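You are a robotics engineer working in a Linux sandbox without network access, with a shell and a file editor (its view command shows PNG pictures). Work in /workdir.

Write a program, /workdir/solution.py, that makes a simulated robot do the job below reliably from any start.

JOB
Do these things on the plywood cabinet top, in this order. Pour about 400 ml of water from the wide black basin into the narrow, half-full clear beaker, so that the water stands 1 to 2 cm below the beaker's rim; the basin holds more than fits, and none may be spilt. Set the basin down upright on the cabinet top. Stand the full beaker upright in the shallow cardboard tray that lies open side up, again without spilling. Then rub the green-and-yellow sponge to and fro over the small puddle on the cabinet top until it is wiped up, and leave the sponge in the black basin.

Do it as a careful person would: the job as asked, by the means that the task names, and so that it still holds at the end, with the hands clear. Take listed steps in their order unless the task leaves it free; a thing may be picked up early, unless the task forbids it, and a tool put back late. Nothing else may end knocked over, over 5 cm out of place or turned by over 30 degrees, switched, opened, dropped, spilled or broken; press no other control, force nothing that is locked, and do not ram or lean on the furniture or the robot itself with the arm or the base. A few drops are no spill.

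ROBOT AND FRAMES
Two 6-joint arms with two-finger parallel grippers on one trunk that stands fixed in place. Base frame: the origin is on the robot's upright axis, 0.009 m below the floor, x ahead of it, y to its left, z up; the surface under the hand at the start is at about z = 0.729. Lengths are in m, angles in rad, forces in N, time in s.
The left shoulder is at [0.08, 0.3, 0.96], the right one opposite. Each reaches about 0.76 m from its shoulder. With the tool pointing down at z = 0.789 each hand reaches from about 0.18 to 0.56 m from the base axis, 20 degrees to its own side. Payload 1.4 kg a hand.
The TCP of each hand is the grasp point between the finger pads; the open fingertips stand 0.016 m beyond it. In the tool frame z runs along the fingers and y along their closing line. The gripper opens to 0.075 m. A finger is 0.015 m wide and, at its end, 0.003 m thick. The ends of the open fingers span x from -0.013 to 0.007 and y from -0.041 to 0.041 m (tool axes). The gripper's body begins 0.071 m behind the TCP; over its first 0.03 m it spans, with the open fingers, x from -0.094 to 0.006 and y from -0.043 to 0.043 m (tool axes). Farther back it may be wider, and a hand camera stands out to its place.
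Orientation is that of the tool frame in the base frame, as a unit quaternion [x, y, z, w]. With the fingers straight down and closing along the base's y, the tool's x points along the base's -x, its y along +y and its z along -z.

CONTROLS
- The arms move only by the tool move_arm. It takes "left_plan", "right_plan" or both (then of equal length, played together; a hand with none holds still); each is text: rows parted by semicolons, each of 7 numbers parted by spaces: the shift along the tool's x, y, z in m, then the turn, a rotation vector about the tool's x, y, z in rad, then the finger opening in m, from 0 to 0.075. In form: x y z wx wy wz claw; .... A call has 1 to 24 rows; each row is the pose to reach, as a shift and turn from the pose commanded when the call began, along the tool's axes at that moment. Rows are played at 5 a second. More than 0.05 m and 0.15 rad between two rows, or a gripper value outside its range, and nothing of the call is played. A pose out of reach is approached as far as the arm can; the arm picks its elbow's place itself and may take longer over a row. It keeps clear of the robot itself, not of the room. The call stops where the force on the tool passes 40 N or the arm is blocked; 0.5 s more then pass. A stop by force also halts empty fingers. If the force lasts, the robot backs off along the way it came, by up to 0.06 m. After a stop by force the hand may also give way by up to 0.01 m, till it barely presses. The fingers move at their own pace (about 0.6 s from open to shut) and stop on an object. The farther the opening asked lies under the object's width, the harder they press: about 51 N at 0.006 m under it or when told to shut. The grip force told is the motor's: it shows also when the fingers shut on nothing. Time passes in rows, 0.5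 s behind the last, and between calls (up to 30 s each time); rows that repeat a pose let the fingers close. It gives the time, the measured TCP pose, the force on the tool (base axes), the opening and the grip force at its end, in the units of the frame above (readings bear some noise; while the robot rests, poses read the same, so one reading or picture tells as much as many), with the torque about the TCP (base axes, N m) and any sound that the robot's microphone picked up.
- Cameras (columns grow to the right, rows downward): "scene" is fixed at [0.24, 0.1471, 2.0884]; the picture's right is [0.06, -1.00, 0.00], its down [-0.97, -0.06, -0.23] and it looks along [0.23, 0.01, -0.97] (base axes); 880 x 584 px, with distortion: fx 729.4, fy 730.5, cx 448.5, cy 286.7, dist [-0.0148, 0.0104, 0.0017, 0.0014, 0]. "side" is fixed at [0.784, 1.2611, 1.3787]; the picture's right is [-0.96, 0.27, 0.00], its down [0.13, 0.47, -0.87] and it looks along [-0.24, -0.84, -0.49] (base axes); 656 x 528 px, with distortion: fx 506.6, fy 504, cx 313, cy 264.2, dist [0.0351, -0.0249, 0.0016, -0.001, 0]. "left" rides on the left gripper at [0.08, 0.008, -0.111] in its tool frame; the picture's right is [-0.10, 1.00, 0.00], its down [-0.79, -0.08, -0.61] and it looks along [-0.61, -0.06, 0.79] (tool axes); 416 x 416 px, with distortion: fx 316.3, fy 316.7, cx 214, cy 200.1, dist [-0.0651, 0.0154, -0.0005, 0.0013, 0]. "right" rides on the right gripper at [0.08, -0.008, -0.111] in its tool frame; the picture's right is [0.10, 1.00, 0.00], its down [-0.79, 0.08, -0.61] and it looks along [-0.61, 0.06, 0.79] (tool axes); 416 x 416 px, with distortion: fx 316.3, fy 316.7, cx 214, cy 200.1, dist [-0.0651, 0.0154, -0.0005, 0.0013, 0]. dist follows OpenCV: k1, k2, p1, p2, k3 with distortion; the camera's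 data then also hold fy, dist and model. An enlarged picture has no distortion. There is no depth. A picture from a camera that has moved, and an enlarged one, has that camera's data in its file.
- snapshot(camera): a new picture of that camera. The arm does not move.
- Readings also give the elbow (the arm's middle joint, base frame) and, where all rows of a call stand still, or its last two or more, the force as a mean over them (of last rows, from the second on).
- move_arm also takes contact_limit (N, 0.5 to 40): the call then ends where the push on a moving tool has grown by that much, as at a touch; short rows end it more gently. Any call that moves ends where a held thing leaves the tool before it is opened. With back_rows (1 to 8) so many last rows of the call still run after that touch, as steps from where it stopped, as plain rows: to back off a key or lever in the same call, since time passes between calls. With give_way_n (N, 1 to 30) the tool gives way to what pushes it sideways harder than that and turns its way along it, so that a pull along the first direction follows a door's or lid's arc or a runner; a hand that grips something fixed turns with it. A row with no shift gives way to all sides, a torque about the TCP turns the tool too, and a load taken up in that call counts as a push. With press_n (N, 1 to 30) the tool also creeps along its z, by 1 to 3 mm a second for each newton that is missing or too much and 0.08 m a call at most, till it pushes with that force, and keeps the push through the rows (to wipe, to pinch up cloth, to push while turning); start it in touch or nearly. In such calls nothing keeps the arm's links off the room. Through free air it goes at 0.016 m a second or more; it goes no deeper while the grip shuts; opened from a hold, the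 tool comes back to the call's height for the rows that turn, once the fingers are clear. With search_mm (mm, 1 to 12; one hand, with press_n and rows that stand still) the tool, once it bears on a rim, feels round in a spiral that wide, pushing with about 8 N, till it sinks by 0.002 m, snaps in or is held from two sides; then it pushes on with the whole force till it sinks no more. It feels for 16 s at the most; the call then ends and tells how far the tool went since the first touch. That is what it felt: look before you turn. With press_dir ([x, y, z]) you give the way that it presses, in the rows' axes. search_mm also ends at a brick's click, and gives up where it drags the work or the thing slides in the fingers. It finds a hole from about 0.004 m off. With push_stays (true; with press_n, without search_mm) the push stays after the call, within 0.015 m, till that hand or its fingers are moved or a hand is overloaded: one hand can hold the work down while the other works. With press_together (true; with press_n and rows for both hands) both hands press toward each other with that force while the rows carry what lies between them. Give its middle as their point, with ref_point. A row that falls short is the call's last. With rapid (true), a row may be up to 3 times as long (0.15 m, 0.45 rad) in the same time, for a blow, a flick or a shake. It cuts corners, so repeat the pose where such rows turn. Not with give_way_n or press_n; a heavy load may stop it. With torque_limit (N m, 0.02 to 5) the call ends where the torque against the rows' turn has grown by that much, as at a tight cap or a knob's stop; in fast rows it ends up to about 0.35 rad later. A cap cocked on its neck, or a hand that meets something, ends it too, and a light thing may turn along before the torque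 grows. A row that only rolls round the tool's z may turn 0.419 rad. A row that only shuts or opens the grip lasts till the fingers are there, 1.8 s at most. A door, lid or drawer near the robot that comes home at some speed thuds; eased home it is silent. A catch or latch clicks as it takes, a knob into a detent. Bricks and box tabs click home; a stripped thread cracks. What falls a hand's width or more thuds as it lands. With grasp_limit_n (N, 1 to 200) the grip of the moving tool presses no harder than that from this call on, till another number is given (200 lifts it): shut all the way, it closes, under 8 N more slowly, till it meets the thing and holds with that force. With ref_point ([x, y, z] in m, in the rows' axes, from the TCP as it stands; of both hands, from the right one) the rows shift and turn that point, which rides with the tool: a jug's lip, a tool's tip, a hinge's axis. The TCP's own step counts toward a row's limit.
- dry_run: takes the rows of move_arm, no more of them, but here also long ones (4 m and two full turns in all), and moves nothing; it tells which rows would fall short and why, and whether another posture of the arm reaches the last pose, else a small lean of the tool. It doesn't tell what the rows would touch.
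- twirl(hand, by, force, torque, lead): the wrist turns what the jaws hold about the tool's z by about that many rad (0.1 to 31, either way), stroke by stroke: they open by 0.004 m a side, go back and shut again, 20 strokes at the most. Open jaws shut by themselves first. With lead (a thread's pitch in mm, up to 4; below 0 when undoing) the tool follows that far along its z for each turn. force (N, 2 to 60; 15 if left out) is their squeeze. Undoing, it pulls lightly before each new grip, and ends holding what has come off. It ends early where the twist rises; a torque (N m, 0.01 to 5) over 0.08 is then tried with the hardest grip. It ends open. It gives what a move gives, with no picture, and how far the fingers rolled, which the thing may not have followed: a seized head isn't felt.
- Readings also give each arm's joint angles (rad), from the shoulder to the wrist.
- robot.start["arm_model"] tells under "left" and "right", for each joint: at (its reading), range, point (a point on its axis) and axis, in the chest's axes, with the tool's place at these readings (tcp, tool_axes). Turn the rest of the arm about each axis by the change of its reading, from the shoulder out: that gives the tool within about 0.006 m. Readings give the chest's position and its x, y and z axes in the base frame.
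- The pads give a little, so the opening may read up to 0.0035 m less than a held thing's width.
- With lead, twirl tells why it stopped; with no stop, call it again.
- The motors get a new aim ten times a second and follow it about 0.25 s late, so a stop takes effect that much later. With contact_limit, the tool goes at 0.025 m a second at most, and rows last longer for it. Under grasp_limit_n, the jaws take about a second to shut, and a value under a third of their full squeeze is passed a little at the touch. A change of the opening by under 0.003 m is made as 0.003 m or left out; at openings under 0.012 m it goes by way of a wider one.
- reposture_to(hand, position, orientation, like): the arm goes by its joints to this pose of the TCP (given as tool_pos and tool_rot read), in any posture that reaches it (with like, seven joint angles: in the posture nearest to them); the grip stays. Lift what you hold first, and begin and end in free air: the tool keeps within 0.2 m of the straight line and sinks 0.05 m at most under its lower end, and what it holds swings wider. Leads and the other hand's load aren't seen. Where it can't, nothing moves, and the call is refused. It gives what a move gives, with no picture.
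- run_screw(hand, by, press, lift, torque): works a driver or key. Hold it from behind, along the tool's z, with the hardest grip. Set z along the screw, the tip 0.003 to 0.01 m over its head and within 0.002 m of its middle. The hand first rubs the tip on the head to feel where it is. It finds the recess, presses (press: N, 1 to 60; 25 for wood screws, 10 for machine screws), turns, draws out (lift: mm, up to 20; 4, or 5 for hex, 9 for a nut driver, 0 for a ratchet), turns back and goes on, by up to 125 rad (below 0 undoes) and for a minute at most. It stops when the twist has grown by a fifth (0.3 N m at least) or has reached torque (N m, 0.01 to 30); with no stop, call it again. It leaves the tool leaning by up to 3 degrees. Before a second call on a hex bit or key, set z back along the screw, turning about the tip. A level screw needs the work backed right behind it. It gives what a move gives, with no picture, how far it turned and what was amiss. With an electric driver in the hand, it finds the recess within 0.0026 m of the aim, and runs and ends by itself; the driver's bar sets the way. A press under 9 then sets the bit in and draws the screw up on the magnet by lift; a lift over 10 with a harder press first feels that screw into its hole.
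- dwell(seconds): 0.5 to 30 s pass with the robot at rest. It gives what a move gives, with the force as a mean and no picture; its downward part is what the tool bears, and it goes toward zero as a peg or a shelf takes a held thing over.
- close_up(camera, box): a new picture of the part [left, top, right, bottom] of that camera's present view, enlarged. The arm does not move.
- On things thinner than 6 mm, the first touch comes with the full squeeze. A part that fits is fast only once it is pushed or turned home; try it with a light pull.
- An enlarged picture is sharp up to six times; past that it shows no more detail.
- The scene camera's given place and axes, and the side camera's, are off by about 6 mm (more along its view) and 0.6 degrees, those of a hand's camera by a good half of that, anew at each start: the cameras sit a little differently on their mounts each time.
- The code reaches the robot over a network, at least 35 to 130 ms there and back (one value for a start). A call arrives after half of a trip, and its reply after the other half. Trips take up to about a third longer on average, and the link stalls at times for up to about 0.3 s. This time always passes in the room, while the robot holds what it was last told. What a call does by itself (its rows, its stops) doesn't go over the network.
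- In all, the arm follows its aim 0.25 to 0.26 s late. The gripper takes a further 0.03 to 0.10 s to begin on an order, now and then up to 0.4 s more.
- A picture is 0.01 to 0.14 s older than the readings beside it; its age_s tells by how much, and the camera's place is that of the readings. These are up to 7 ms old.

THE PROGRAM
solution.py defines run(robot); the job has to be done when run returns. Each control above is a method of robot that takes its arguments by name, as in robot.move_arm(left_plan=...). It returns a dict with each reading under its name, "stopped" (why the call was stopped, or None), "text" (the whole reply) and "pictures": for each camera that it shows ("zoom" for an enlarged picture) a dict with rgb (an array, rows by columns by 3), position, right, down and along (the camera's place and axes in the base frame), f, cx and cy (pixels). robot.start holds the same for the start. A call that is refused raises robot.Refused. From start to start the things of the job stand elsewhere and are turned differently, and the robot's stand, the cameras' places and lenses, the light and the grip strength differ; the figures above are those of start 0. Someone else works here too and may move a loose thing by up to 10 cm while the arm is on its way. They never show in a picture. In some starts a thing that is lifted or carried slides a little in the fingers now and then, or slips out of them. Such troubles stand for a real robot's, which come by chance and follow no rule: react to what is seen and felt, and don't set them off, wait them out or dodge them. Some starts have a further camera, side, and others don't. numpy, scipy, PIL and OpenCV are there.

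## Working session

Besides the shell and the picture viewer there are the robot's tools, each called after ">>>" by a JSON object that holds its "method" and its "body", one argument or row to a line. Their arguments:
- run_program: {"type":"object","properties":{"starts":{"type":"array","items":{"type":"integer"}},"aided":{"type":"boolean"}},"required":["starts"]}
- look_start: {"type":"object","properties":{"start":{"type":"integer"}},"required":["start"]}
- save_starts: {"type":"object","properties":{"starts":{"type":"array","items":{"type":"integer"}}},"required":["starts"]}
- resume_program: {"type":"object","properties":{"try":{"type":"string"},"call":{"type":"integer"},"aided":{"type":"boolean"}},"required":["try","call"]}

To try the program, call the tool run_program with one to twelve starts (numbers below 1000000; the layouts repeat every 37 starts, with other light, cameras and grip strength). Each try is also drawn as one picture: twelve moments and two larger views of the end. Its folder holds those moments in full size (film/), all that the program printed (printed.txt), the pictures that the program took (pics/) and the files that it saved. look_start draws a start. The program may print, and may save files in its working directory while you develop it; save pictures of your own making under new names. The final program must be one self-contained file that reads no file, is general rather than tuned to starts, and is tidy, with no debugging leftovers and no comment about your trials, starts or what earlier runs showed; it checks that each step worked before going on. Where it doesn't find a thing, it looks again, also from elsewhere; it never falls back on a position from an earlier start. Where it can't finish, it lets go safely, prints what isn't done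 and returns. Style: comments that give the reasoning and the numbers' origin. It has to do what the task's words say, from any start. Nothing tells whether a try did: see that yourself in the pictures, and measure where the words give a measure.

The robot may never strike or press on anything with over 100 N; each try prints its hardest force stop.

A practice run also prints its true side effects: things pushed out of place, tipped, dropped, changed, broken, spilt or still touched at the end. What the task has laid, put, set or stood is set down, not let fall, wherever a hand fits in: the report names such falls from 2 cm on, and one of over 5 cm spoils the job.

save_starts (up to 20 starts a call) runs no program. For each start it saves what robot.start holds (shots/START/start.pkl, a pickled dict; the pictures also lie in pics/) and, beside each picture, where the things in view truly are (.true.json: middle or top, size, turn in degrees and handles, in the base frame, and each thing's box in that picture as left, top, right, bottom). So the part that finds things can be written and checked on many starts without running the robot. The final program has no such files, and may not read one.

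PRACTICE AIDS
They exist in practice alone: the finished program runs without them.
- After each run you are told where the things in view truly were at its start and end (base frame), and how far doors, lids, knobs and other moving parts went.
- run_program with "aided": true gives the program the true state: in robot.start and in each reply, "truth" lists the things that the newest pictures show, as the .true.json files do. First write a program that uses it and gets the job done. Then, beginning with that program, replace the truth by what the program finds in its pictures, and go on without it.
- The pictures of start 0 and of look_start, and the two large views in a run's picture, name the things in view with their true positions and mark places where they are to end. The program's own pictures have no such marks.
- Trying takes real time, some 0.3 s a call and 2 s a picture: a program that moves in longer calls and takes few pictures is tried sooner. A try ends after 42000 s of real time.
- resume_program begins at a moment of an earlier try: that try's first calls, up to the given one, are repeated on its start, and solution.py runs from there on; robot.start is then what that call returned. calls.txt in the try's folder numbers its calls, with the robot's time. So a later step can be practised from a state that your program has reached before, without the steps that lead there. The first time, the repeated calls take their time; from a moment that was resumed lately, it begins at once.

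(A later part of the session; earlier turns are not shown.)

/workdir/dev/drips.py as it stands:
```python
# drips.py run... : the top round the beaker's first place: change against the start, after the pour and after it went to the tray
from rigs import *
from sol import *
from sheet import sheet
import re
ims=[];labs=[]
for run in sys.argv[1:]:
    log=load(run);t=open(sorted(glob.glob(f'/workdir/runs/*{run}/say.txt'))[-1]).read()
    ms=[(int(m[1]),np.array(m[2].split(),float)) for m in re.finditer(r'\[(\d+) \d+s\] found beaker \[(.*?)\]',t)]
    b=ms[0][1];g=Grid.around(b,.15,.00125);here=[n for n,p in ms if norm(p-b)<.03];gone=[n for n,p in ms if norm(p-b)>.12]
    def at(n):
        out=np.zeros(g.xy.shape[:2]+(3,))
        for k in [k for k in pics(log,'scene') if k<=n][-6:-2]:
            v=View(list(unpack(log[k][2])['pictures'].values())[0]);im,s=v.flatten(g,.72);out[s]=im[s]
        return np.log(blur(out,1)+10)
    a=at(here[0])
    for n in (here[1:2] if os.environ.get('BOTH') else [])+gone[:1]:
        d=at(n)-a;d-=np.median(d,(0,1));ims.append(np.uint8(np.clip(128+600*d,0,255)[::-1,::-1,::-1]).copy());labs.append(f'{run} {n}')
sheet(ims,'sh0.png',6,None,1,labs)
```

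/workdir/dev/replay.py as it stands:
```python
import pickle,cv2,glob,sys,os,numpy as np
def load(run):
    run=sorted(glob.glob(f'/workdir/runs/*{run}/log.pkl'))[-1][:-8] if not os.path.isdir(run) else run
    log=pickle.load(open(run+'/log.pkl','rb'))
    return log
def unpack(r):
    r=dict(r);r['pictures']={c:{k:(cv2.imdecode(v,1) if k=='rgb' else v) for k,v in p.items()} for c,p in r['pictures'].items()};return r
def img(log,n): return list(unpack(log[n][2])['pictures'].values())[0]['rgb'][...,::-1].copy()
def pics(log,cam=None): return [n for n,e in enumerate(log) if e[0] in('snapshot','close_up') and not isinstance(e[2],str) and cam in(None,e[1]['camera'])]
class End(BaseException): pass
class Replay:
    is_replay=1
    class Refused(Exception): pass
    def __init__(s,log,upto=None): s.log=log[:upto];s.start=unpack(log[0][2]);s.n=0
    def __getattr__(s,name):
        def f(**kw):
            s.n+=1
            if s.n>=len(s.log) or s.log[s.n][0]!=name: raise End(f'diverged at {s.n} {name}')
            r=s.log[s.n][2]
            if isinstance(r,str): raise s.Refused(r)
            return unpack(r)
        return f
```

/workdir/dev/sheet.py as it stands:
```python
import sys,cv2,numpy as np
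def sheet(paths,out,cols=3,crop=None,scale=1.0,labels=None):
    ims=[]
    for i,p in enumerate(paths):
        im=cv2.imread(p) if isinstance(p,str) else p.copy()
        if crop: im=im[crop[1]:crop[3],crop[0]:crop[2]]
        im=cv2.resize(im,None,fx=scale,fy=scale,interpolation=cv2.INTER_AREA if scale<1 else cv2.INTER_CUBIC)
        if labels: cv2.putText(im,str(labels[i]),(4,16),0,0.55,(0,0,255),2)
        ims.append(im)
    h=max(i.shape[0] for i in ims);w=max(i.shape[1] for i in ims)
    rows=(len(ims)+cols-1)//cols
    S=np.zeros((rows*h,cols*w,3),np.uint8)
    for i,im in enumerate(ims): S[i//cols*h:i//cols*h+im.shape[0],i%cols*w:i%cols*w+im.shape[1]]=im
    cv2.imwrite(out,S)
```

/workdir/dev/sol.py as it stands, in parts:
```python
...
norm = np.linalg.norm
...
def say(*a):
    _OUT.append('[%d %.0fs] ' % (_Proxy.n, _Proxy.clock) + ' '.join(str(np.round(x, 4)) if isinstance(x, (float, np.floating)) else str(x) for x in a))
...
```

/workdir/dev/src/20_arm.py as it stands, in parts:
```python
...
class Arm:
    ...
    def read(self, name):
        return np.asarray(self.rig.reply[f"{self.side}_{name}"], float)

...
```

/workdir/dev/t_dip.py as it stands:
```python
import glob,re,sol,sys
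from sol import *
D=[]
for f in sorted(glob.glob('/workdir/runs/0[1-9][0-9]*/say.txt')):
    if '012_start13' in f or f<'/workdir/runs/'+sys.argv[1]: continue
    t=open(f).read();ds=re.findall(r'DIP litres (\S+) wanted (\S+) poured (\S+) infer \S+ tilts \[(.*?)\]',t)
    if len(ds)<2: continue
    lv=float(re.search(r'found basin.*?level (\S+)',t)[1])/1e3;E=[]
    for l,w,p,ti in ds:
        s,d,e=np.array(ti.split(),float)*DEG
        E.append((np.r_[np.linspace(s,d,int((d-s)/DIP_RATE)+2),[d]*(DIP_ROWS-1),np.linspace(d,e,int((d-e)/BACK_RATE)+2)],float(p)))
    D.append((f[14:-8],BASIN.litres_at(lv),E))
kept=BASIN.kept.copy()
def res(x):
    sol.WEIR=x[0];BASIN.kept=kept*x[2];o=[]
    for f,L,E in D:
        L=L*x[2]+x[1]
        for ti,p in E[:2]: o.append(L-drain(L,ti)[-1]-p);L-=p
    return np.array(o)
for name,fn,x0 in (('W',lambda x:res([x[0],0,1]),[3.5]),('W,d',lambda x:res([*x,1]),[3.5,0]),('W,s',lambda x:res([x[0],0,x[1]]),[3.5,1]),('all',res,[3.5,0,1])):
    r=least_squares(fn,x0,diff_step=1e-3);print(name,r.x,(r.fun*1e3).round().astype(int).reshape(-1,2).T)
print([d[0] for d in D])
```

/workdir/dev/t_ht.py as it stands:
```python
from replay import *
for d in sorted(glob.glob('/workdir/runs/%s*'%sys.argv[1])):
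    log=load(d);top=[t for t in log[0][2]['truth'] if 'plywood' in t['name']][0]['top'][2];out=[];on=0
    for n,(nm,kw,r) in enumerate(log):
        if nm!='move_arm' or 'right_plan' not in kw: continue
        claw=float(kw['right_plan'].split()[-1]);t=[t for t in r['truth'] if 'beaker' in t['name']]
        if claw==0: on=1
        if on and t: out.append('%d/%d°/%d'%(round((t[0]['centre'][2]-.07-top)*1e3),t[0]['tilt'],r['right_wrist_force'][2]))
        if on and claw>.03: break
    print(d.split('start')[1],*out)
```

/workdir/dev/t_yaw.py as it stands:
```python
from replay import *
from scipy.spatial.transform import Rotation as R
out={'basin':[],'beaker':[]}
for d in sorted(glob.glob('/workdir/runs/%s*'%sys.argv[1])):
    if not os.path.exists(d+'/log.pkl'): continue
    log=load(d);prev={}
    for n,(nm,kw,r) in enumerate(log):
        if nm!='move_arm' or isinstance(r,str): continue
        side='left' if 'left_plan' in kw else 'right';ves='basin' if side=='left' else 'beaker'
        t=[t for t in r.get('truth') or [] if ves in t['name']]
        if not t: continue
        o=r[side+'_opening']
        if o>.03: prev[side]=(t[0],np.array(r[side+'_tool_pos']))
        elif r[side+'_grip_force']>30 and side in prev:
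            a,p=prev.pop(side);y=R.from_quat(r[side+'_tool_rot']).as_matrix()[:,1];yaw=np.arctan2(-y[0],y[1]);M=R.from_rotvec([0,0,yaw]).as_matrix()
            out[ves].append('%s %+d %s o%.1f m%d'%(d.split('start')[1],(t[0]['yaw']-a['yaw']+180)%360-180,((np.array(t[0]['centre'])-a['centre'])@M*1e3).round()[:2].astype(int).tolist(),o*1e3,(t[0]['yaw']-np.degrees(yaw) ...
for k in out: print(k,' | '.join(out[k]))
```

>>> {"method": "run_program", "body": {
  "starts": [14,17,18,20,21,23],
  "aided": true
}}

```text
start 14: the program ran to its end; ended at 263 s after 181 calls; force stops 0; side effects: none; picture: runs/019_start14/film.png
truly, at the start (base frame, m): black plastic basin middle [0.631, 0.134, 0.775], turned -6.0 degrees; milky plastic beaker middle [0.449, -0.056, 0.791], turned 139.0 degrees; plywood cabinet top top [0.666, 0.207, 0.721], turned -89.0 degrees; hollow top [0.507, -0.342, 0.725], turned -128.0 degrees; sponge middle [0.416, 0.15, 0.737]; near end wall middle [0.383, -0.244, 0.743], turned to 89.2 degrees (shut 90.0, open 0.0); near right corner tab middle [0.317, -0.323, 0.741], turned to 89.2 degrees (shut 92.0, open 0.0); left side wall middle [0.465, 0.254, 0.732], turned to -8.5 degrees (shut 90.0, open 0.0); left side wall middle [0.466, 0.254, 0.727], turned to -0.0 degrees (shut 90.0, open 0.0); left side wall middle [0.465, 0.25, 0.724], turned to -0.0 degrees (shut 90.0, open 0.0); flat tray blank middle [0.457, 0.382, 0.729], turned 94.0 degrees; near left corner tab middle [0.299, 0.245, 0.731], turned to 0.0 degrees (shut 92.0, open 0.0); upturned empty lid middle [0.507, -0.342, 0.724], turned -128.0 degrees; right side wall middle [0.434, -0.433, 0.739], turned to 82.4 degrees (shut 90.0, open 0.0); near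 end wall middle [0.288, 0.37, 0.732], turned to -8.5 degrees (shut 90.0, open 0.0); near left corner tab middle [0.445, -0.162, 0.744], turned to 89.2 degrees (shut 92.0, open 0.0)
truly, at the end (base frame, m): black plastic basin middle [0.638, 0.135, 0.775], turned -15.0 degrees; milky plastic beaker middle [0.472, -0.297, 0.795], turned 109.0 degrees; plywood cabinet top top [0.666, 0.207, 0.721], turned -89.0 degrees; hollow top [0.507, -0.342, 0.725], turned -128.0 degrees; sponge middle [0.641, 0.134, 0.741]; near left corner tab middle [0.275, 0.581, 0.742], turned to 0.0 degrees (shut 92.0, open 0.0); near right corner tab middle [0.282, 0.496, 0.731], turned to 0.0 degrees (shut 92.0, open 0.0); near left corner tab middle [0.274, 0.576, 0.738], turned to -0.0 degrees (shut 92.0, open 0.0); near left corner tab middle [0.266, 0.589, 0.735], turned to -0.0 degrees (shut 92.0, open 0.0); near right corner tab middle [0.281, 0.494, 0.727], turned to -0.0 degrees (shut 92.0, open 0.0); near right corner tab middle [0.281, 0.498, 0.722], turned to 0.0 degrees (shut 92.0, open 0.0); near end wall middle [0.288, 0.37, 0.732], turned to -8.5 degrees (shut 90.0, open 0.0); near end wall middle [0.287, 0.368, 0.727], turned to 0.0 degrees (shut 90.0, open 0.0); near end wall middle [0.285, 0.372, 0.722], turned to 0.0 degrees (shut 90.0, open 0.0); near end wall middle [0.269, 0.706, 0.738], turned to -0.0 degrees (shut 90.0, open 0.0); near end wall middle [0.273, 0.711, 0.742], turned to -6.2 degrees (shut 90.0, open 0.0)
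truly, parts that move: near end wall turns from 90 (shut) to 0 (open) degrees: 89.2 at the start, 89.2 to 89.2 on the way, 89.2 at the end; near right corner tab turns from 92 (shut) to 0 (open) degrees: 89.2 at the start, 89.2 to 89.2 on the way, 89.2 at the end; left side wall turns from 90 (shut) to 0 (open) degrees: -8.5 at the start, -8.5 to -8.5 on the way, -8.5 at the end; left side wall turns from 90 (shut) to 0 (open) degrees: -0 at the start, -0 to -0 on the way, -0 at the end; left side wall turns from 90 (shut) to 0 (open) degrees: -0 at the start, -0 to -0 on the way, -0 at the end; near left corner tab turns from 92 (shut) to 0 (open) degrees: 0 at the start, 0 to 0 on the way, 0 at the end; right side wall turns from 90 (shut) to 0 (open) degrees: 82.4 at the start, 82.4 to 89.5 on the way, 82.4 at the end; near end wall turns from 90 (shut) to 0 (open) degrees: -8.5 at the start, -8.5 to -8.5 on the way, -8.5 at the end

start 17: the program ran to its end; ended at 265 s after 187 calls; force stops 0; side effects: none; picture: runs/019_start17/film.png
truly, at the start (base frame, m): black plastic basin middle [0.629, 0.172, 0.781], turned -174.0 degrees; milky plastic beaker middle [0.467, 0.039, 0.798], turned -85.0 degrees; plywood cabinet top top [0.643, 0.315, 0.728], turned -85.0 degrees; hollow top [0.57, -0.196, 0.732], turned 118.0 degrees; sponge middle [0.451, 0.265, 0.744]; far end wall middle [0.43, -0.27, 0.748], turned to 89.2 degrees (shut 90.0, open 0.0); left side wall middle [0.44, 0.347, 0.739], turned to -8.5 degrees (shut 90.0, open 0.0); left side wall middle [0.441, 0.346, 0.733], turned to -0.0 degrees (shut 90.0, open 0.0); left side wall middle [0.44, 0.343, 0.731], turned to -0.0 degrees (shut 90.0, open 0.0); far left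 corner tab middle [0.476, -0.362, 0.748], turned to 89.2 degrees (shut 92.0, open 0.0); far right corner tab middle [0.38, -0.18, 0.748], turned to 89.2 degrees (shut 92.0, open 0.0); near left corner tab middle [0.275, 0.325, 0.738], turned to 0.0 degrees (shut 92.0, open 0.0); near left corner tab middle [0.276, 0.323, 0.733], turned to -0.0 degrees (shut 92.0, open 0.0); flat tray blank middle [0.421, 0.473, 0.736], turned 98.0 degrees; upturned empty lid middle [0.57, -0.196, 0.731], turned 118.0 degrees; far left corner tab middle [0.6, 0.374, 0.748], turned to -46.0 degrees (shut 92.0, open 0.0)
truly, at the end (base frame, m): black plastic basin middle [0.634, 0.173, 0.781], turned -171.0 degrees; milky plastic beaker middle [0.568, -0.194, 0.802], turned -114.0 degrees; plywood cabinet top top [0.643, 0.315, 0.728], turned -85.0 degrees; sponge middle [0.635, 0.171, 0.748]; near end wall middle [0.254, 0.449, 0.739], turned to -8.5 degrees (shut 90.0, open 0.0); near right corner tab middle [0.239, 0.574, 0.738], turned to 0.0 degrees (shut 92.0, open 0.0); near end wall middle [0.254, 0.447, 0.733], turned to 0.0 degrees (shut 90.0, open 0.0); near right corner tab middle [0.237, 0.572, 0.733], turned to -0.0 degrees (shut 92.0, open 0.0); near end wall middle [0.254, 0.447, 0.731], turned to 0.0 degrees (shut 90.0, open 0.0); near end wall middle [0.251, 0.45, 0.729], turned to 0.0 degrees (shut 90.0, open 0.0); near right corner tab middle [0.238, 0.576, 0.729], turned to 0.0 degrees (shut 92.0, open 0.0); near left corner tab middle [0.225, 0.658, 0.748], turned to 0.0 degrees (shut 92.0, open 0.0); near left corner tab middle [0.225, 0.654, 0.744], turned to -0.0 degrees (shut 92.0, open 0.0); near left corner tab middle [0.216, 0.665, 0.742], turned to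 -0.0 degrees (shut 92.0, open 0.0); flat tray blank middle [0.421, 0.473, 0.736], turned 98.0 degrees; right side wall middle [0.403, 0.6, 0.739], turned to -8.5 degrees (shut 90.0, open 0.0)
truly, parts that move: far end wall turns from 90 (shut) to 0 (open) degrees: 89.2 at the start, -46 to 89.2 on the way, -46 at the end; left side wall turns from 90 (shut) to 0 (open) degrees: -8.5 at the start, -8.5 to -8.5 on the way, -8.5 at the end; left side wall turns from 90 (shut) to 0 (open) degrees: -0 at the start, -0 to -0 on the way, -0 at the end; left side wall turns from 90 (shut) to 0 (open) degrees: -0 at the start, -0 to -0 on the way, -0 at the end; far left corner tab turns from 92 (shut) to 0 (open) degrees: 89.2 at the start, 89.2 to 89.2 on the way, 89.2 at the end; far right corner tab turns from 92 (shut) to 0 (open) degrees: 89.2 at the start, 89.2 to 89.2 on the way, 89.2 at the end; near left corner tab turns from 92 (shut) to 0 (open) degrees: 0 at the start, 0 to 0 on the way, 0 at the end; near left corner tab turns from 92 (shut) to 0 (open) degrees: -0 at the start, -0 to -0 on the way, -0 at the end

start 18: the program ran to its end; ended at 279 s after 190 calls; force stops 0; side effects: none; picture: runs/019_start18/film.png
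truly, at the start (base frame, m): black plastic basin middle [0.614, 0.141, 0.765], turned -179.0 degrees; milky plastic beaker middle [0.444, -0.039, 0.782], turned -31.0 degrees; plywood cabinet top top [0.645, 0.244, 0.712], turned -88.0 degrees; hollow top [0.462, -0.293, 0.716], turned -88.0 degrees; sponge middle [0.428, 0.189, 0.728]; left side wall middle [0.444, 0.289, 0.723], turned to -8.5 degrees (shut 90.0, open 0.0); left side wall middle [0.445, 0.288, 0.717], turned to -0.0 degrees (shut 90.0, open 0.0); left side wall middle [0.443, 0.285, 0.715], turned to -0.0 degrees (shut 90.0, open 0.0); near end wall middle [0.304, -0.299, 0.731], turned to 89.2 degrees (shut 90.0, open 0.0); upturned empty lid middle [0.462, -0.293, 0.714], turned -88.0 degrees; right side wall middle [0.467, -0.409, 0.732], turned to 82.4 degrees (shut 90.0, open 0.0); near left corner tab middle [0.278, 0.276, 0.722], turned to 0.0 degrees (shut 92.0, open 0.0); left side wall middle [0.457, -0.177, 0.732], turned to 82.4 degrees (shut 90.0, open 0.0); flat tray blank middle [0.433, 0.416, 0.72], turned 95.0 degrees; near end wall middle [0.264, 0.402, 0.723], turned to -8.5 degrees (shut 90.0, open 0.0); near end wall middle [0.264, 0.399, 0.717], turned to 0.0 degrees (shut 90.0, open 0.0)
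truly, at the end (base frame, m): black plastic basin middle [0.618, 0.14, 0.765], turned -177.0 degrees; milky plastic beaker middle [0.52, -0.271, 0.786], turned -62.0 degrees; plywood cabinet top top [0.645, 0.244, 0.712], turned -88.0 degrees; hollow top [0.462, -0.293, 0.716], turned -88.0 degrees; sponge middle [0.621, 0.137, 0.732]; near right corner tab middle [0.256, 0.527, 0.722], turned to 0.0 degrees (shut 92.0, open 0.0); near right corner tab middle [0.255, 0.525, 0.717], turned to -0.0 degrees (shut 92.0, open 0.0); near left corner tab middle [0.248, 0.612, 0.732], turned to 0.0 degrees (shut 92.0, open 0.0); near right corner tab middle [0.256, 0.529, 0.713], turned to 0.0 degrees (shut 92.0, open 0.0); near left corner tab middle [0.247, 0.607, 0.728], turned to -0.0 degrees (shut 92.0, open 0.0); near left corner tab middle [0.239, 0.62, 0.726], turned to -0.0 degrees (shut 92.0, open 0.0); near end wall middle [0.264, 0.402, 0.723], turned to -8.5 degrees (shut 90.0, open 0.0); near end wall middle [0.264, 0.399, 0.717], turned to 0.0 degrees (shut 90.0, open 0.0); near end wall middle [0.265, 0.4, 0.715], turned to 0.0 degrees (shut 90.0, open 0.0); near end wall middle [0.262, 0.403, 0.713], turned to 0.0 degrees (shut 90.0, open 0.0); right side wall middle [0.422, 0.543, 0.723], turned to -8.5 degrees (shut 90.0, open 0.0)
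truly, parts that move: left side wall turns from 90 (shut) to 0 (open) degrees: -8.5 at the start, -8.5 to -8.5 on the way, -8.5 at the end; left side wall turns from 90 (shut) to 0 (open) degrees: -0 at the start, -0 to -0 on the way, -0 at the end; left side wall turns from 90 (shut) to 0 (open) degrees: -0 at the start, -0 to -0 on the way, -0 at the end; near end wall turns from 90 (shut) to 0 (open) degrees: 89.2 at the start, 89.2 to 89.2 on the way, 89.2 at the end; right side wall turns from 90 (shut) to 0 (open) degrees: 82.4 at the start, -8.5 to 89.5 on the way, -8.5 at the end; near left corner tab turns from 92 (shut) to 0 (open) degrees: 0 at the start, 0 to 89.2 on the way, 0 at the end; left side wall turns from 90 (shut) to 0 (open) degrees: 82.4 at the start, 82.4 to 82.4 on the way, 82.4 at the end; near end wall turns from 90 (shut) to 0 (open) degrees: -8.5 at the start, -8.5 to -8.5 on the way, -8.5 at the end

start 20: the program ran to its end; ended at 260 s after 181 calls; force stops 0; side effects: none; picture: runs/019_start20/film.png
truly, at the start (base frame, m): black plastic basin middle [0.582, 0.244, 0.77], turned 23.0 degrees; milky plastic beaker middle [0.475, 0.041, 0.787], turned -6.0 degrees; plywood cabinet top top [0.628, 0.314, 0.717], turned -83.0 degrees; hollow top [0.528, -0.221, 0.721], turned 24.0 degrees; sponge middle [0.376, 0.241, 0.733]; left side wall middle [0.422, -0.27, 0.735], turned to 82.4 degrees (shut 90.0, open 0.0); left side wall middle [0.423, 0.34, 0.728], turned to -8.5 degrees (shut 90.0, open 0.0); left side wall middle [0.424, 0.339, 0.722], turned to -0.0 degrees (shut 90.0, open 0.0); left side wall middle [0.423, 0.336, 0.72], turned to -0.0 degrees (shut 90.0, open 0.0); near left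 corner tab middle [0.259, 0.312, 0.727], turned to 0.0 degrees (shut 92.0, open 0.0); near left corner tab middle [0.501, -0.41, 0.736], turned to 89.2 degrees (shut 92.0, open 0.0); near left corner tab middle [0.26, 0.31, 0.722], turned to -0.0 degrees (shut 92.0, open 0.0); upturned empty lid middle [0.528, -0.221, 0.72], turned 24.0 degrees; flat tray blank middle [0.401, 0.465, 0.725], turned 100.0 degrees; far left corner tab middle [0.368, -0.118, 0.736], turned to 89.2 degrees (shut 92.0, open 0.0); far left corner tab middle [0.583, 0.371, 0.737], turned to -46.0 degrees (shut 92.0, open 0.0)
truly, at the end (base frame, m): black plastic basin middle [0.585, 0.245, 0.77], turned 23.0 degrees; milky plastic beaker middle [0.525, -0.216, 0.791], turned -35.0 degrees; plywood cabinet top top [0.628, 0.314, 0.717], turned -83.0 degrees; hollow top [0.528, -0.222, 0.721], turned 24.0 degrees; sponge middle [0.586, 0.24, 0.737]; near right corner tab middle [0.215, 0.56, 0.727], turned to 0.0 degrees (shut 92.0, open 0.0); near right corner tab middle [0.214, 0.558, 0.722], turned to -0.0 degrees (shut 92.0, open 0.0); near end wall middle [0.234, 0.436, 0.728], turned to -8.5 degrees (shut 90.0, open 0.0); near right corner tab middle [0.214, 0.562, 0.718], turned to 0.0 degrees (shut 92.0, open 0.0); near end wall middle [0.234, 0.433, 0.722], turned to 0.0 degrees (shut 90.0, open 0.0); near end wall middle [0.235, 0.434, 0.72], turned to 0.0 degrees (shut 90.0, open 0.0); near end wall middle [0.231, 0.437, 0.718], turned to 0.0 degrees (shut 90.0, open 0.0); near left corner tab middle [0.199, 0.644, 0.737], turned to 0.0 degrees (shut 92.0, open 0.0); near left corner tab middle [0.199, 0.639, 0.733], turned to -0.0 degrees (shut 92.0, open 0.0); near left corner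 tab middle [0.189, 0.651, 0.731], turned to -0.0 degrees (shut 92.0, open 0.0); right side wall middle [0.379, 0.591, 0.728], turned to -8.5 degrees (shut 90.0, open 0.0)
truly, parts that move: left side wall turns from 90 (shut) to 0 (open) degrees: 82.4 at the start, 82.4 to 82.4 on the way, 82.4 at the end; left side wall turns from 90 (shut) to 0 (open) degrees: -8.5 at the start, -8.5 to -8.5 on the way, -8.5 at the end; left side wall turns from 90 (shut) to 0 (open) degrees: -0 at the start, -0 to -0 on the way, -0 at the end; left side wall turns from 90 (shut) to 0 (open) degrees: -0 at the start, -0 to -0 on the way, -0 at the end; near left corner tab turns from 92 (shut) to 0 (open) degrees: 0 at the start, 0 to 0 on the way, 0 at the end; near left corner tab turns from 92 (shut) to 0 (open) degrees: 89.2 at the start, 89.2 to 89.2 on the way, 89.2 at the end; near left corner tab turns from 92 (shut) to 0 (open) degrees: -0 at the start, -0 to -0 on the way, -0 at the end; far left corner tab turns from 92 (shut) to 0 (open) degrees: 89.2 at the start, 89.2 to 89.2 on the way, 89.2 at the end

start 21: the program ran to its end; ended at 267 s after 181 calls; force stops 0; side effects: none; picture: runs/019_start21/film.png
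truly, at the start (base frame, m): black plastic basin middle [0.577, 0.189, 0.773], turned 34.0 degrees; milky plastic beaker middle [0.459, 0.004, 0.79], turned -92.0 degrees; plywood cabinet top top [0.667, 0.257, 0.72], turned -92.0 degrees; hollow top [0.402, -0.226, 0.723], turned 167.0 degrees; sponge middle [0.396, 0.217, 0.736]; far end wall middle [0.368, -0.381, 0.739], turned to 89.2 degrees (shut 90.0, open 0.0); left side wall middle [0.469, 0.313, 0.73], turned to -8.5 degrees (shut 90.0, open 0.0); left side wall middle [0.47, 0.313, 0.725], turned to -0.0 degrees (shut 90.0, open 0.0); left side wall middle [0.468, 0.309, 0.723], turned to -0.0 degrees (shut 90.0, open 0.0); upturned empty lid middle [0.402, -0.226, 0.722], turned 167.0 degrees; near left corner tab middle [0.302, 0.311, 0.73], turned to 0.0 degrees (shut 92.0, open 0.0); left side wall middle [0.516, -0.252, 0.74], turned to 82.4 degrees (shut 90.0, open 0.0); far left corner tab middle [0.468, -0.406, 0.74], turned to 89.2 degrees (shut 92.0, open 0.0); far right corner tab middle [0.267, -0.361, 0.738], turned to 89.2 degrees (shut 92.0, open 0.0); right side wall middle [0.289, -0.201, 0.738], turned to 82.4 degrees (shut 90.0, open 0.0); flat tray blank middle [0.466, 0.441, 0.728], turned 91.0 degrees
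truly, at the end (base frame, m): black plastic basin middle [0.58, 0.193, 0.773], turned 33.0 degrees; milky plastic beaker middle [0.428, -0.175, 0.793], turned -107.0 degrees; plywood cabinet top top [0.667, 0.257, 0.72], turned -92.0 degrees; hollow top [0.402, -0.226, 0.723], turned 167.0 degrees; sponge middle [0.587, 0.175, 0.755]; near right corner tab middle [0.296, 0.563, 0.73], turned to 0.0 degrees (shut 92.0, open 0.0); near end wall middle [0.296, 0.437, 0.73], turned to -8.5 degrees (shut 90.0, open 0.0); near right corner tab middle [0.295, 0.561, 0.725], turned to -0.0 degrees (shut 92.0, open 0.0); near end wall middle [0.296, 0.434, 0.725], turned to 0.0 degrees (shut 90.0, open 0.0); near right corner tab middle [0.295, 0.565, 0.721], turned to 0.0 degrees (shut 92.0, open 0.0); near end wall middle [0.297, 0.435, 0.723], turned to 0.0 degrees (shut 90.0, open 0.0); near end wall middle [0.294, 0.438, 0.721], turned to 0.0 degrees (shut 90.0, open 0.0); near left corner tab middle [0.293, 0.648, 0.74], turned to 0.0 degrees (shut 92.0, open 0.0); far right corner tab middle [0.267, -0.361, 0.738], turned to 89.2 degrees (shut 92.0, open 0.0); near left corner tab middle [0.284, 0.656, 0.734], turned to -0.0 degrees (shut 92.0, open 0.0); far end wall middle [0.368, -0.381, 0.739], turned to 89.2 degrees (shut 90.0, open 0.0)
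truly, parts that move: far end wall turns from 90 (shut) to 0 (open) degrees: 89.2 at the start, -46 to 89.2 on the way, 89.2 at the end; left side wall turns from 90 (shut) to 0 (open) degrees: -8.5 at the start, -8.5 to -8.5 on the way, -8.5 at the end; left side wall turns from 90 (shut) to 0 (open) degrees: -0 at the start, -0 to -0 on the way, -0 at the end; left side wall turns from 90 (shut) to 0 (open) degrees: -0 at the start, -0 to -0 on the way, -0 at the end; near left corner tab turns from 92 (shut) to 0 (open) degrees: 0 at the start, 0 to 89.2 on the way, 89.2 at the end; left side wall turns from 90 (shut) to 0 (open) degrees: 82.4 at the start, 82.4 to 82.4 on the way, 82.4 at the end; far left corner tab turns from 92 (shut) to 0 (open) degrees: 89.2 at the start, 89.2 to 89.2 on the way, 89.2 at the end; far right corner tab turns from 92 (shut) to 0 (open) degrees: 89.2 at the start, 89.2 to 89.2 on the way, 89.2 at the end

start 23: the program ran to its end; ended at 263 s after 190 calls; force stops 0; side effects: none; picture: runs/019_start23/film.png
truly, at the start (base frame, m): black plastic basin middle [0.64, 0.052, 0.77], turned 101.0 degrees; milky plastic beaker middle [0.482, -0.109, 0.786], turned -95.0 degrees; plywood cabinet top top [0.705, 0.131, 0.716], turned -95.0 degrees; hollow top [0.429, -0.341, 0.719], turned 170.0 degrees; sponge middle [0.447, 0.1, 0.732]; near end wall middle [0.345, 0.333, 0.727], turned to -8.5 degrees (shut 90.0, open 0.0); right side wall middle [0.314, -0.322, 0.735], turned to 82.4 degrees (shut 90.0, open 0.0); upturned empty lid middle [0.429, -0.341, 0.718], turned 170.0 degrees; near end wall middle [0.345, 0.33, 0.722], turned to 0.0 degrees (shut 90.0, open 0.0); near end wall middle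 [0.346, 0.331, 0.719], turned to 0.0 degrees (shut 90.0, open 0.0); near end wall middle [0.343, 0.334, 0.717], turned to 0.0 degrees (shut 90.0, open 0.0); near left corner tab middle [0.344, 0.207, 0.726], turned to 0.0 degrees (shut 92.0, open 0.0); near end wall middle [0.455, -0.185, 0.736], turned to 89.2 degrees (shut 90.0, open 0.0); flat tray blank middle [0.515, 0.327, 0.724], turned 88.0 degrees; near left corner tab middle [0.343, 0.205, 0.719], turned to -0.0 degrees (shut 92.0, open 0.0); near left corner tab middle [0.34, 0.208, 0.717], turned to 0.0 degrees (shut 92.0, open 0.0)
truly, at the end (base frame, m): black plastic basin middle [0.645, 0.054, 0.77], turned 101.0 degrees; milky plastic beaker middle [0.448, -0.297, 0.79], turned -116.0 degrees; plywood cabinet top top [0.705, 0.131, 0.716], turned -95.0 degrees; hollow top [0.429, -0.341, 0.719], turned 170.0 degrees; sponge middle [0.642, 0.057, 0.736]; near left corner tab middle [0.354, 0.544, 0.736], turned to 0.0 degrees (shut 92.0, open 0.0); near left corner tab middle [0.353, 0.539, 0.733], turned to -0.0 degrees (shut 92.0, open 0.0); near left corner tab middle [0.346, 0.552, 0.73], turned to -0.0 degrees (shut 92.0, open 0.0); near right corner tab middle [0.353, 0.459, 0.726], turned to 0.0 degrees (shut 92.0, open 0.0); near right corner tab middle [0.351, 0.456, 0.722], turned to -0.0 degrees (shut 92.0, open 0.0); near right corner tab middle [0.354, 0.457, 0.719], turned to -0.0 degrees (shut 92.0, open 0.0); near right corner tab middle [0.352, 0.46, 0.717], turned to 0.0 degrees (shut 92.0, open 0.0); far end wall middle [0.402, -0.497, 0.736], turned to 89.2 degrees (shut 90.0, open 0.0); near end wall middle [0.362, 0.669, 0.733], turned to -0.0 degrees (shut 90.0, open 0.0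); near end wall middle [0.365, 0.673, 0.737], turned to -6.2 degrees (shut 90.0, open 0.0); near end wall middle [0.359, 0.681, 0.73], turned to -0.0 degrees (shut 90.0, open 0.0)
truly, parts that move: near end wall turns from 90 (shut) to 0 (open) degrees: -8.5 at the start, -8.5 to -8.5 on the way, -8.5 at the end; right side wall turns from 90 (shut) to 0 (open) degrees: 82.4 at the start, 82.4 to 89.5 on the way, 82.4 at the end; near end wall turns from 90 (shut) to 0 (open) degrees: 0 at the start, 0 to 0 on the way, 0 at the end; near end wall turns from 90 (shut) to 0 (open) degrees: 0 at the start, 0 to 0 on the way, 0 at the end; near end wall turns from 90 (shut) to 0 (open) degrees: 0 at the start, 0 to 0 on the way, 0 at the end; near left corner tab turns from 92 (shut) to 0 (open) degrees: 0 at the start, 0 to 0 on the way, 0 at the end; near end wall turns from 90 (shut) to 0 (open) degrees: 89.2 at the start, 89.2 to 89.2 on the way, 89.2 at the end; near left corner tab turns from 92 (shut) to 0 (open) degrees: -0 at the start, -0 to -0 on the way, -0 at the end
```

```bash
cd /workdir/dev; cat > sum.py <<'E'
import sys,glob,re
for f in sorted(glob.glob('/workdir/runs/%s*/say.txt'%sys.argv[1])):
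    t=re.sub(r'array|[(),\x27]','',re.sub(' +',' ',open(f).read())).replace('[ ','[').replace(' ]',']')
    print(f.split('start')[1][:-8],'dips',*['%d/%d'%(float(a)*1e3,float(b)*1e3) for a,b in re.findall(r'wanted (\S+) poured (\S+)',t)],'L',*re.findall(r'infer (\S+)',t)[-1:],*re.findall(r'found beaker.*level \[(\S+)',t)[-1:],
      'best',*re.findall(r'best .* (\S+)$',t,re.M),'down',*[a.split()[2]+'/'+b.split()[2] for a,b in re.findall(r'down lag \[(.*?)\].*F \[(.*?)\]',t)],'wet',*re.findall(r'WET cm2 (\S+)',t),'pud',*re.findall(r'puddle \[\[.*?\] (\S+) \[.*?\] (\S+)\]',t)[-1:],*re.findall(r'TROUBLE.*|NOTE.*|STOPPED.{25}|Trace',t))
E
python3 sum.py 019 | tr -d "',"; python3 t_ht.py 019 | sed 's/°//g'; python3 t_yaw.py 019; python3 drips.py start14 start17 start18 start20 start21 start23; ls ../runs/019_start21/film
```

```text
14 dips 257/219 193/187 L 124.3 126.3 best 0.77 1.05 0.56 1.1 1.0 0.44 down 6.4/1.9 4.5/4.7 wet 0.0 pud (0.85 0.32) STOPPED stopped in row 2 left ha
17 dips 252/207 199/180 L 122.8 125. best 0.78 1.09 0.98 1.1 1.0 0.52 down 5.6/2.4 1.1/3.7 wet 0.0 pud (0.98 0.46) STOPPED stopped in row 2 left ha
18 dips 255/235 177/164 L 123.5 124.3 best 0.78 1.05 0.36 1.1 1.0 0.48 down 4.8/5.2 1./2. wet 0.0 pud (0.97 0.26) STOPPED stopped in row 2 left ha
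20 dips 260/243 177/164 L 123.5 123. best 0.78 1.05 0.98 1.1 1.0 0.55 down 6.9/4.8 -0.4/3.3 wet 0.0 pud (0.97 0.46)
21 dips 262/249 170/164 L 124.3 102.5 best 0.78 1.05 0.39 1.1 1.0 0.55 down 3.7/2.1 0.1/5.1 wet 0.0 pud (1.0 0.44)
23 dips 260/270 148/148 L 125.0 127.8 best 0.78 1.05 0.5 1.1 1.0 0.38 down 2.3/2.3 1.9/3.5 wet 0.0 pud (0.99 0.51) STOPPED stopped in row 2 left ha
14 1/1/0 1/2/-13 20/1/-11 61/2/-11 69/2/-10 19/2/-7 10/2/-5 5/2/-3 5/2/4 4/1/0 4/1/0
17 0/0/0 1/1/-10 14/1/-11 54/1/-12 65/1/-9 19/1/-7 10/1/-6 5/1/-6 5/1/3 4/0/0 4/0/0
18 0/0/0 2/1/-10 20/0/-11 61/1/-13 66/1/-9 21/1/-6 12/1/-6 5/1/-7 4/1/2 4/0/0 4/0/0
20 0/0/0 3/1/-9 15/1/-14 58/1/-11 64/2/-9 20/2/-8 11/2/-7 5/2/-5 5/2/3 4/1/0 4/1/0
21 0/0/0 1/1/-11 17/1/-12 59/1/-11 67/1/-9 20/1/-6 11/1/-5 4/1/-5 4/1/5 3/1/0 3/1/1
23 1/0/1 0/0/-13 17/0/-13 58/0/-13 65/1/-9 18/1/-7 9/1/-7 4/1/-4 4/1/3 4/1/0 4/1/0
basin 14 +1 [1, 0] o8.4 m12 | 17 +2 [1, -2] o8.9 m201 | 18 +3 [3, -1] o9.3 m198 | 20 +0 [0, 0] o5.9 m29 | 21 +0 [0, 0] o8.0 m46 | 23 +1 [2, 0] o4.2 m113
beaker 14 +3 [-3, -1] o5.3 m109 | 17 -1 [1, -1] o5.6 m233 | 18 +1 [-1, -1] o6.1 m295 | 20 +1 [-1, 0] o5.9 m314 | 21 +4 [-4, 0] o5.7 m231 | 23 +3 [-4, 0] o7.0 m244
00_0s.png
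01_18s.png
02_34s.png
03_56s.png
04_73s.png
05_91s.png
06_107s.png
07_132s.png
08_160s.png
09_198s.png
10_236s.png
11_267s.png
```

View /workdir/dev/sh0.png

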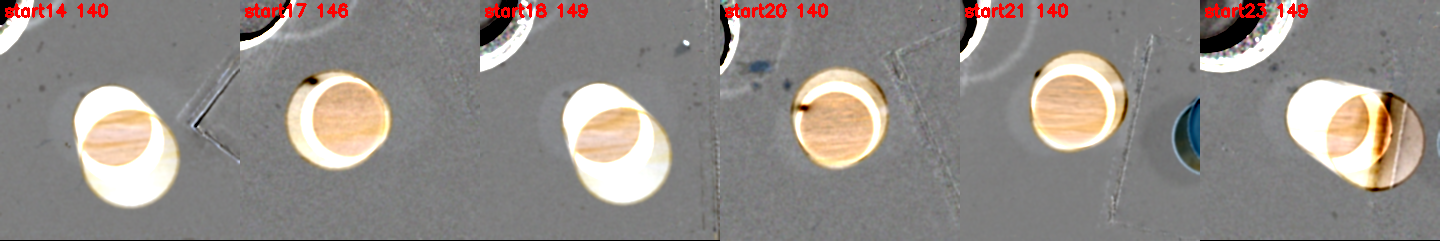

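```bash
cd /workdir/dev; python3 t_dip.py 019 | tail -4; cat > t_mv.py <<'E'
from replay import *
for d in sorted(glob.glob('/workdir/runs/%s*/log.pkl'%sys.argv[1])):
    log=load(d[:-8]);last={};tools=None
    for n,(nm,kw,r) in enumerate(log):
        if isinstance(r,str): continue
        before=tools
        if 'left_tool_pos' in r: tools=np.array([r['left_tool_pos'],r['right_tool_pos']])
        for t in r.get('truth') or []:
            k=t['name'].split()[-1]
            if k not in('basin','beaker','sponge','hollow'): continue
            c=np.array(t.get('centre') or t['top'])
            if k in last and last[k][1]>=n-3 and np.linalg.norm(c-last[k][0])>.008 and min(np.linalg.norm(before-last[k][0],axis=1))>.115 and min(np.linalg.norm(tools-c,axis=1))>.05: print(d.split('/')[-2],n,k,last[k][0],c)
            last[k]=c,n
E
python3 t_mv.py 0 | head; python3 - <<'E'
from replay import *
from sheet import sheet
log=load('019_start21');p=pics(log);r=[n for n in pics(log,'right') if 70<n<86]
ims=[img(log,n) for n in (r[-1],p[-1],p[-2])]+[cv2.imread('/workdir/runs/019_start21/film/11_267s.png')]
sheet([np.hstack([cv2.resize(i,(i.shape[1]*330//i.shape[0],330),interpolation=cv2.INTER_AREA) for i in ims])],'sh0.png',1)
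E
```

```text
 [  7  29  -2  -3 -12 -18]]
all [0.352  0.4479 0.6518] [[ 17  27   2  -5 -10 -32]
 [ -6  14   1  -1  -6  -2]]
['019_start14', '019_start17', '019_start18', '019_start20', '019_start21', '019_start23']Traceback (most recent call last):
  File "/workdir/dev/t_mv.py", line 4, in <module>
    for n,(nm,kw,r) in enumerate(log):
          ^^^^^^^^^
ValueError: too many values to unpack (expected 3)
```

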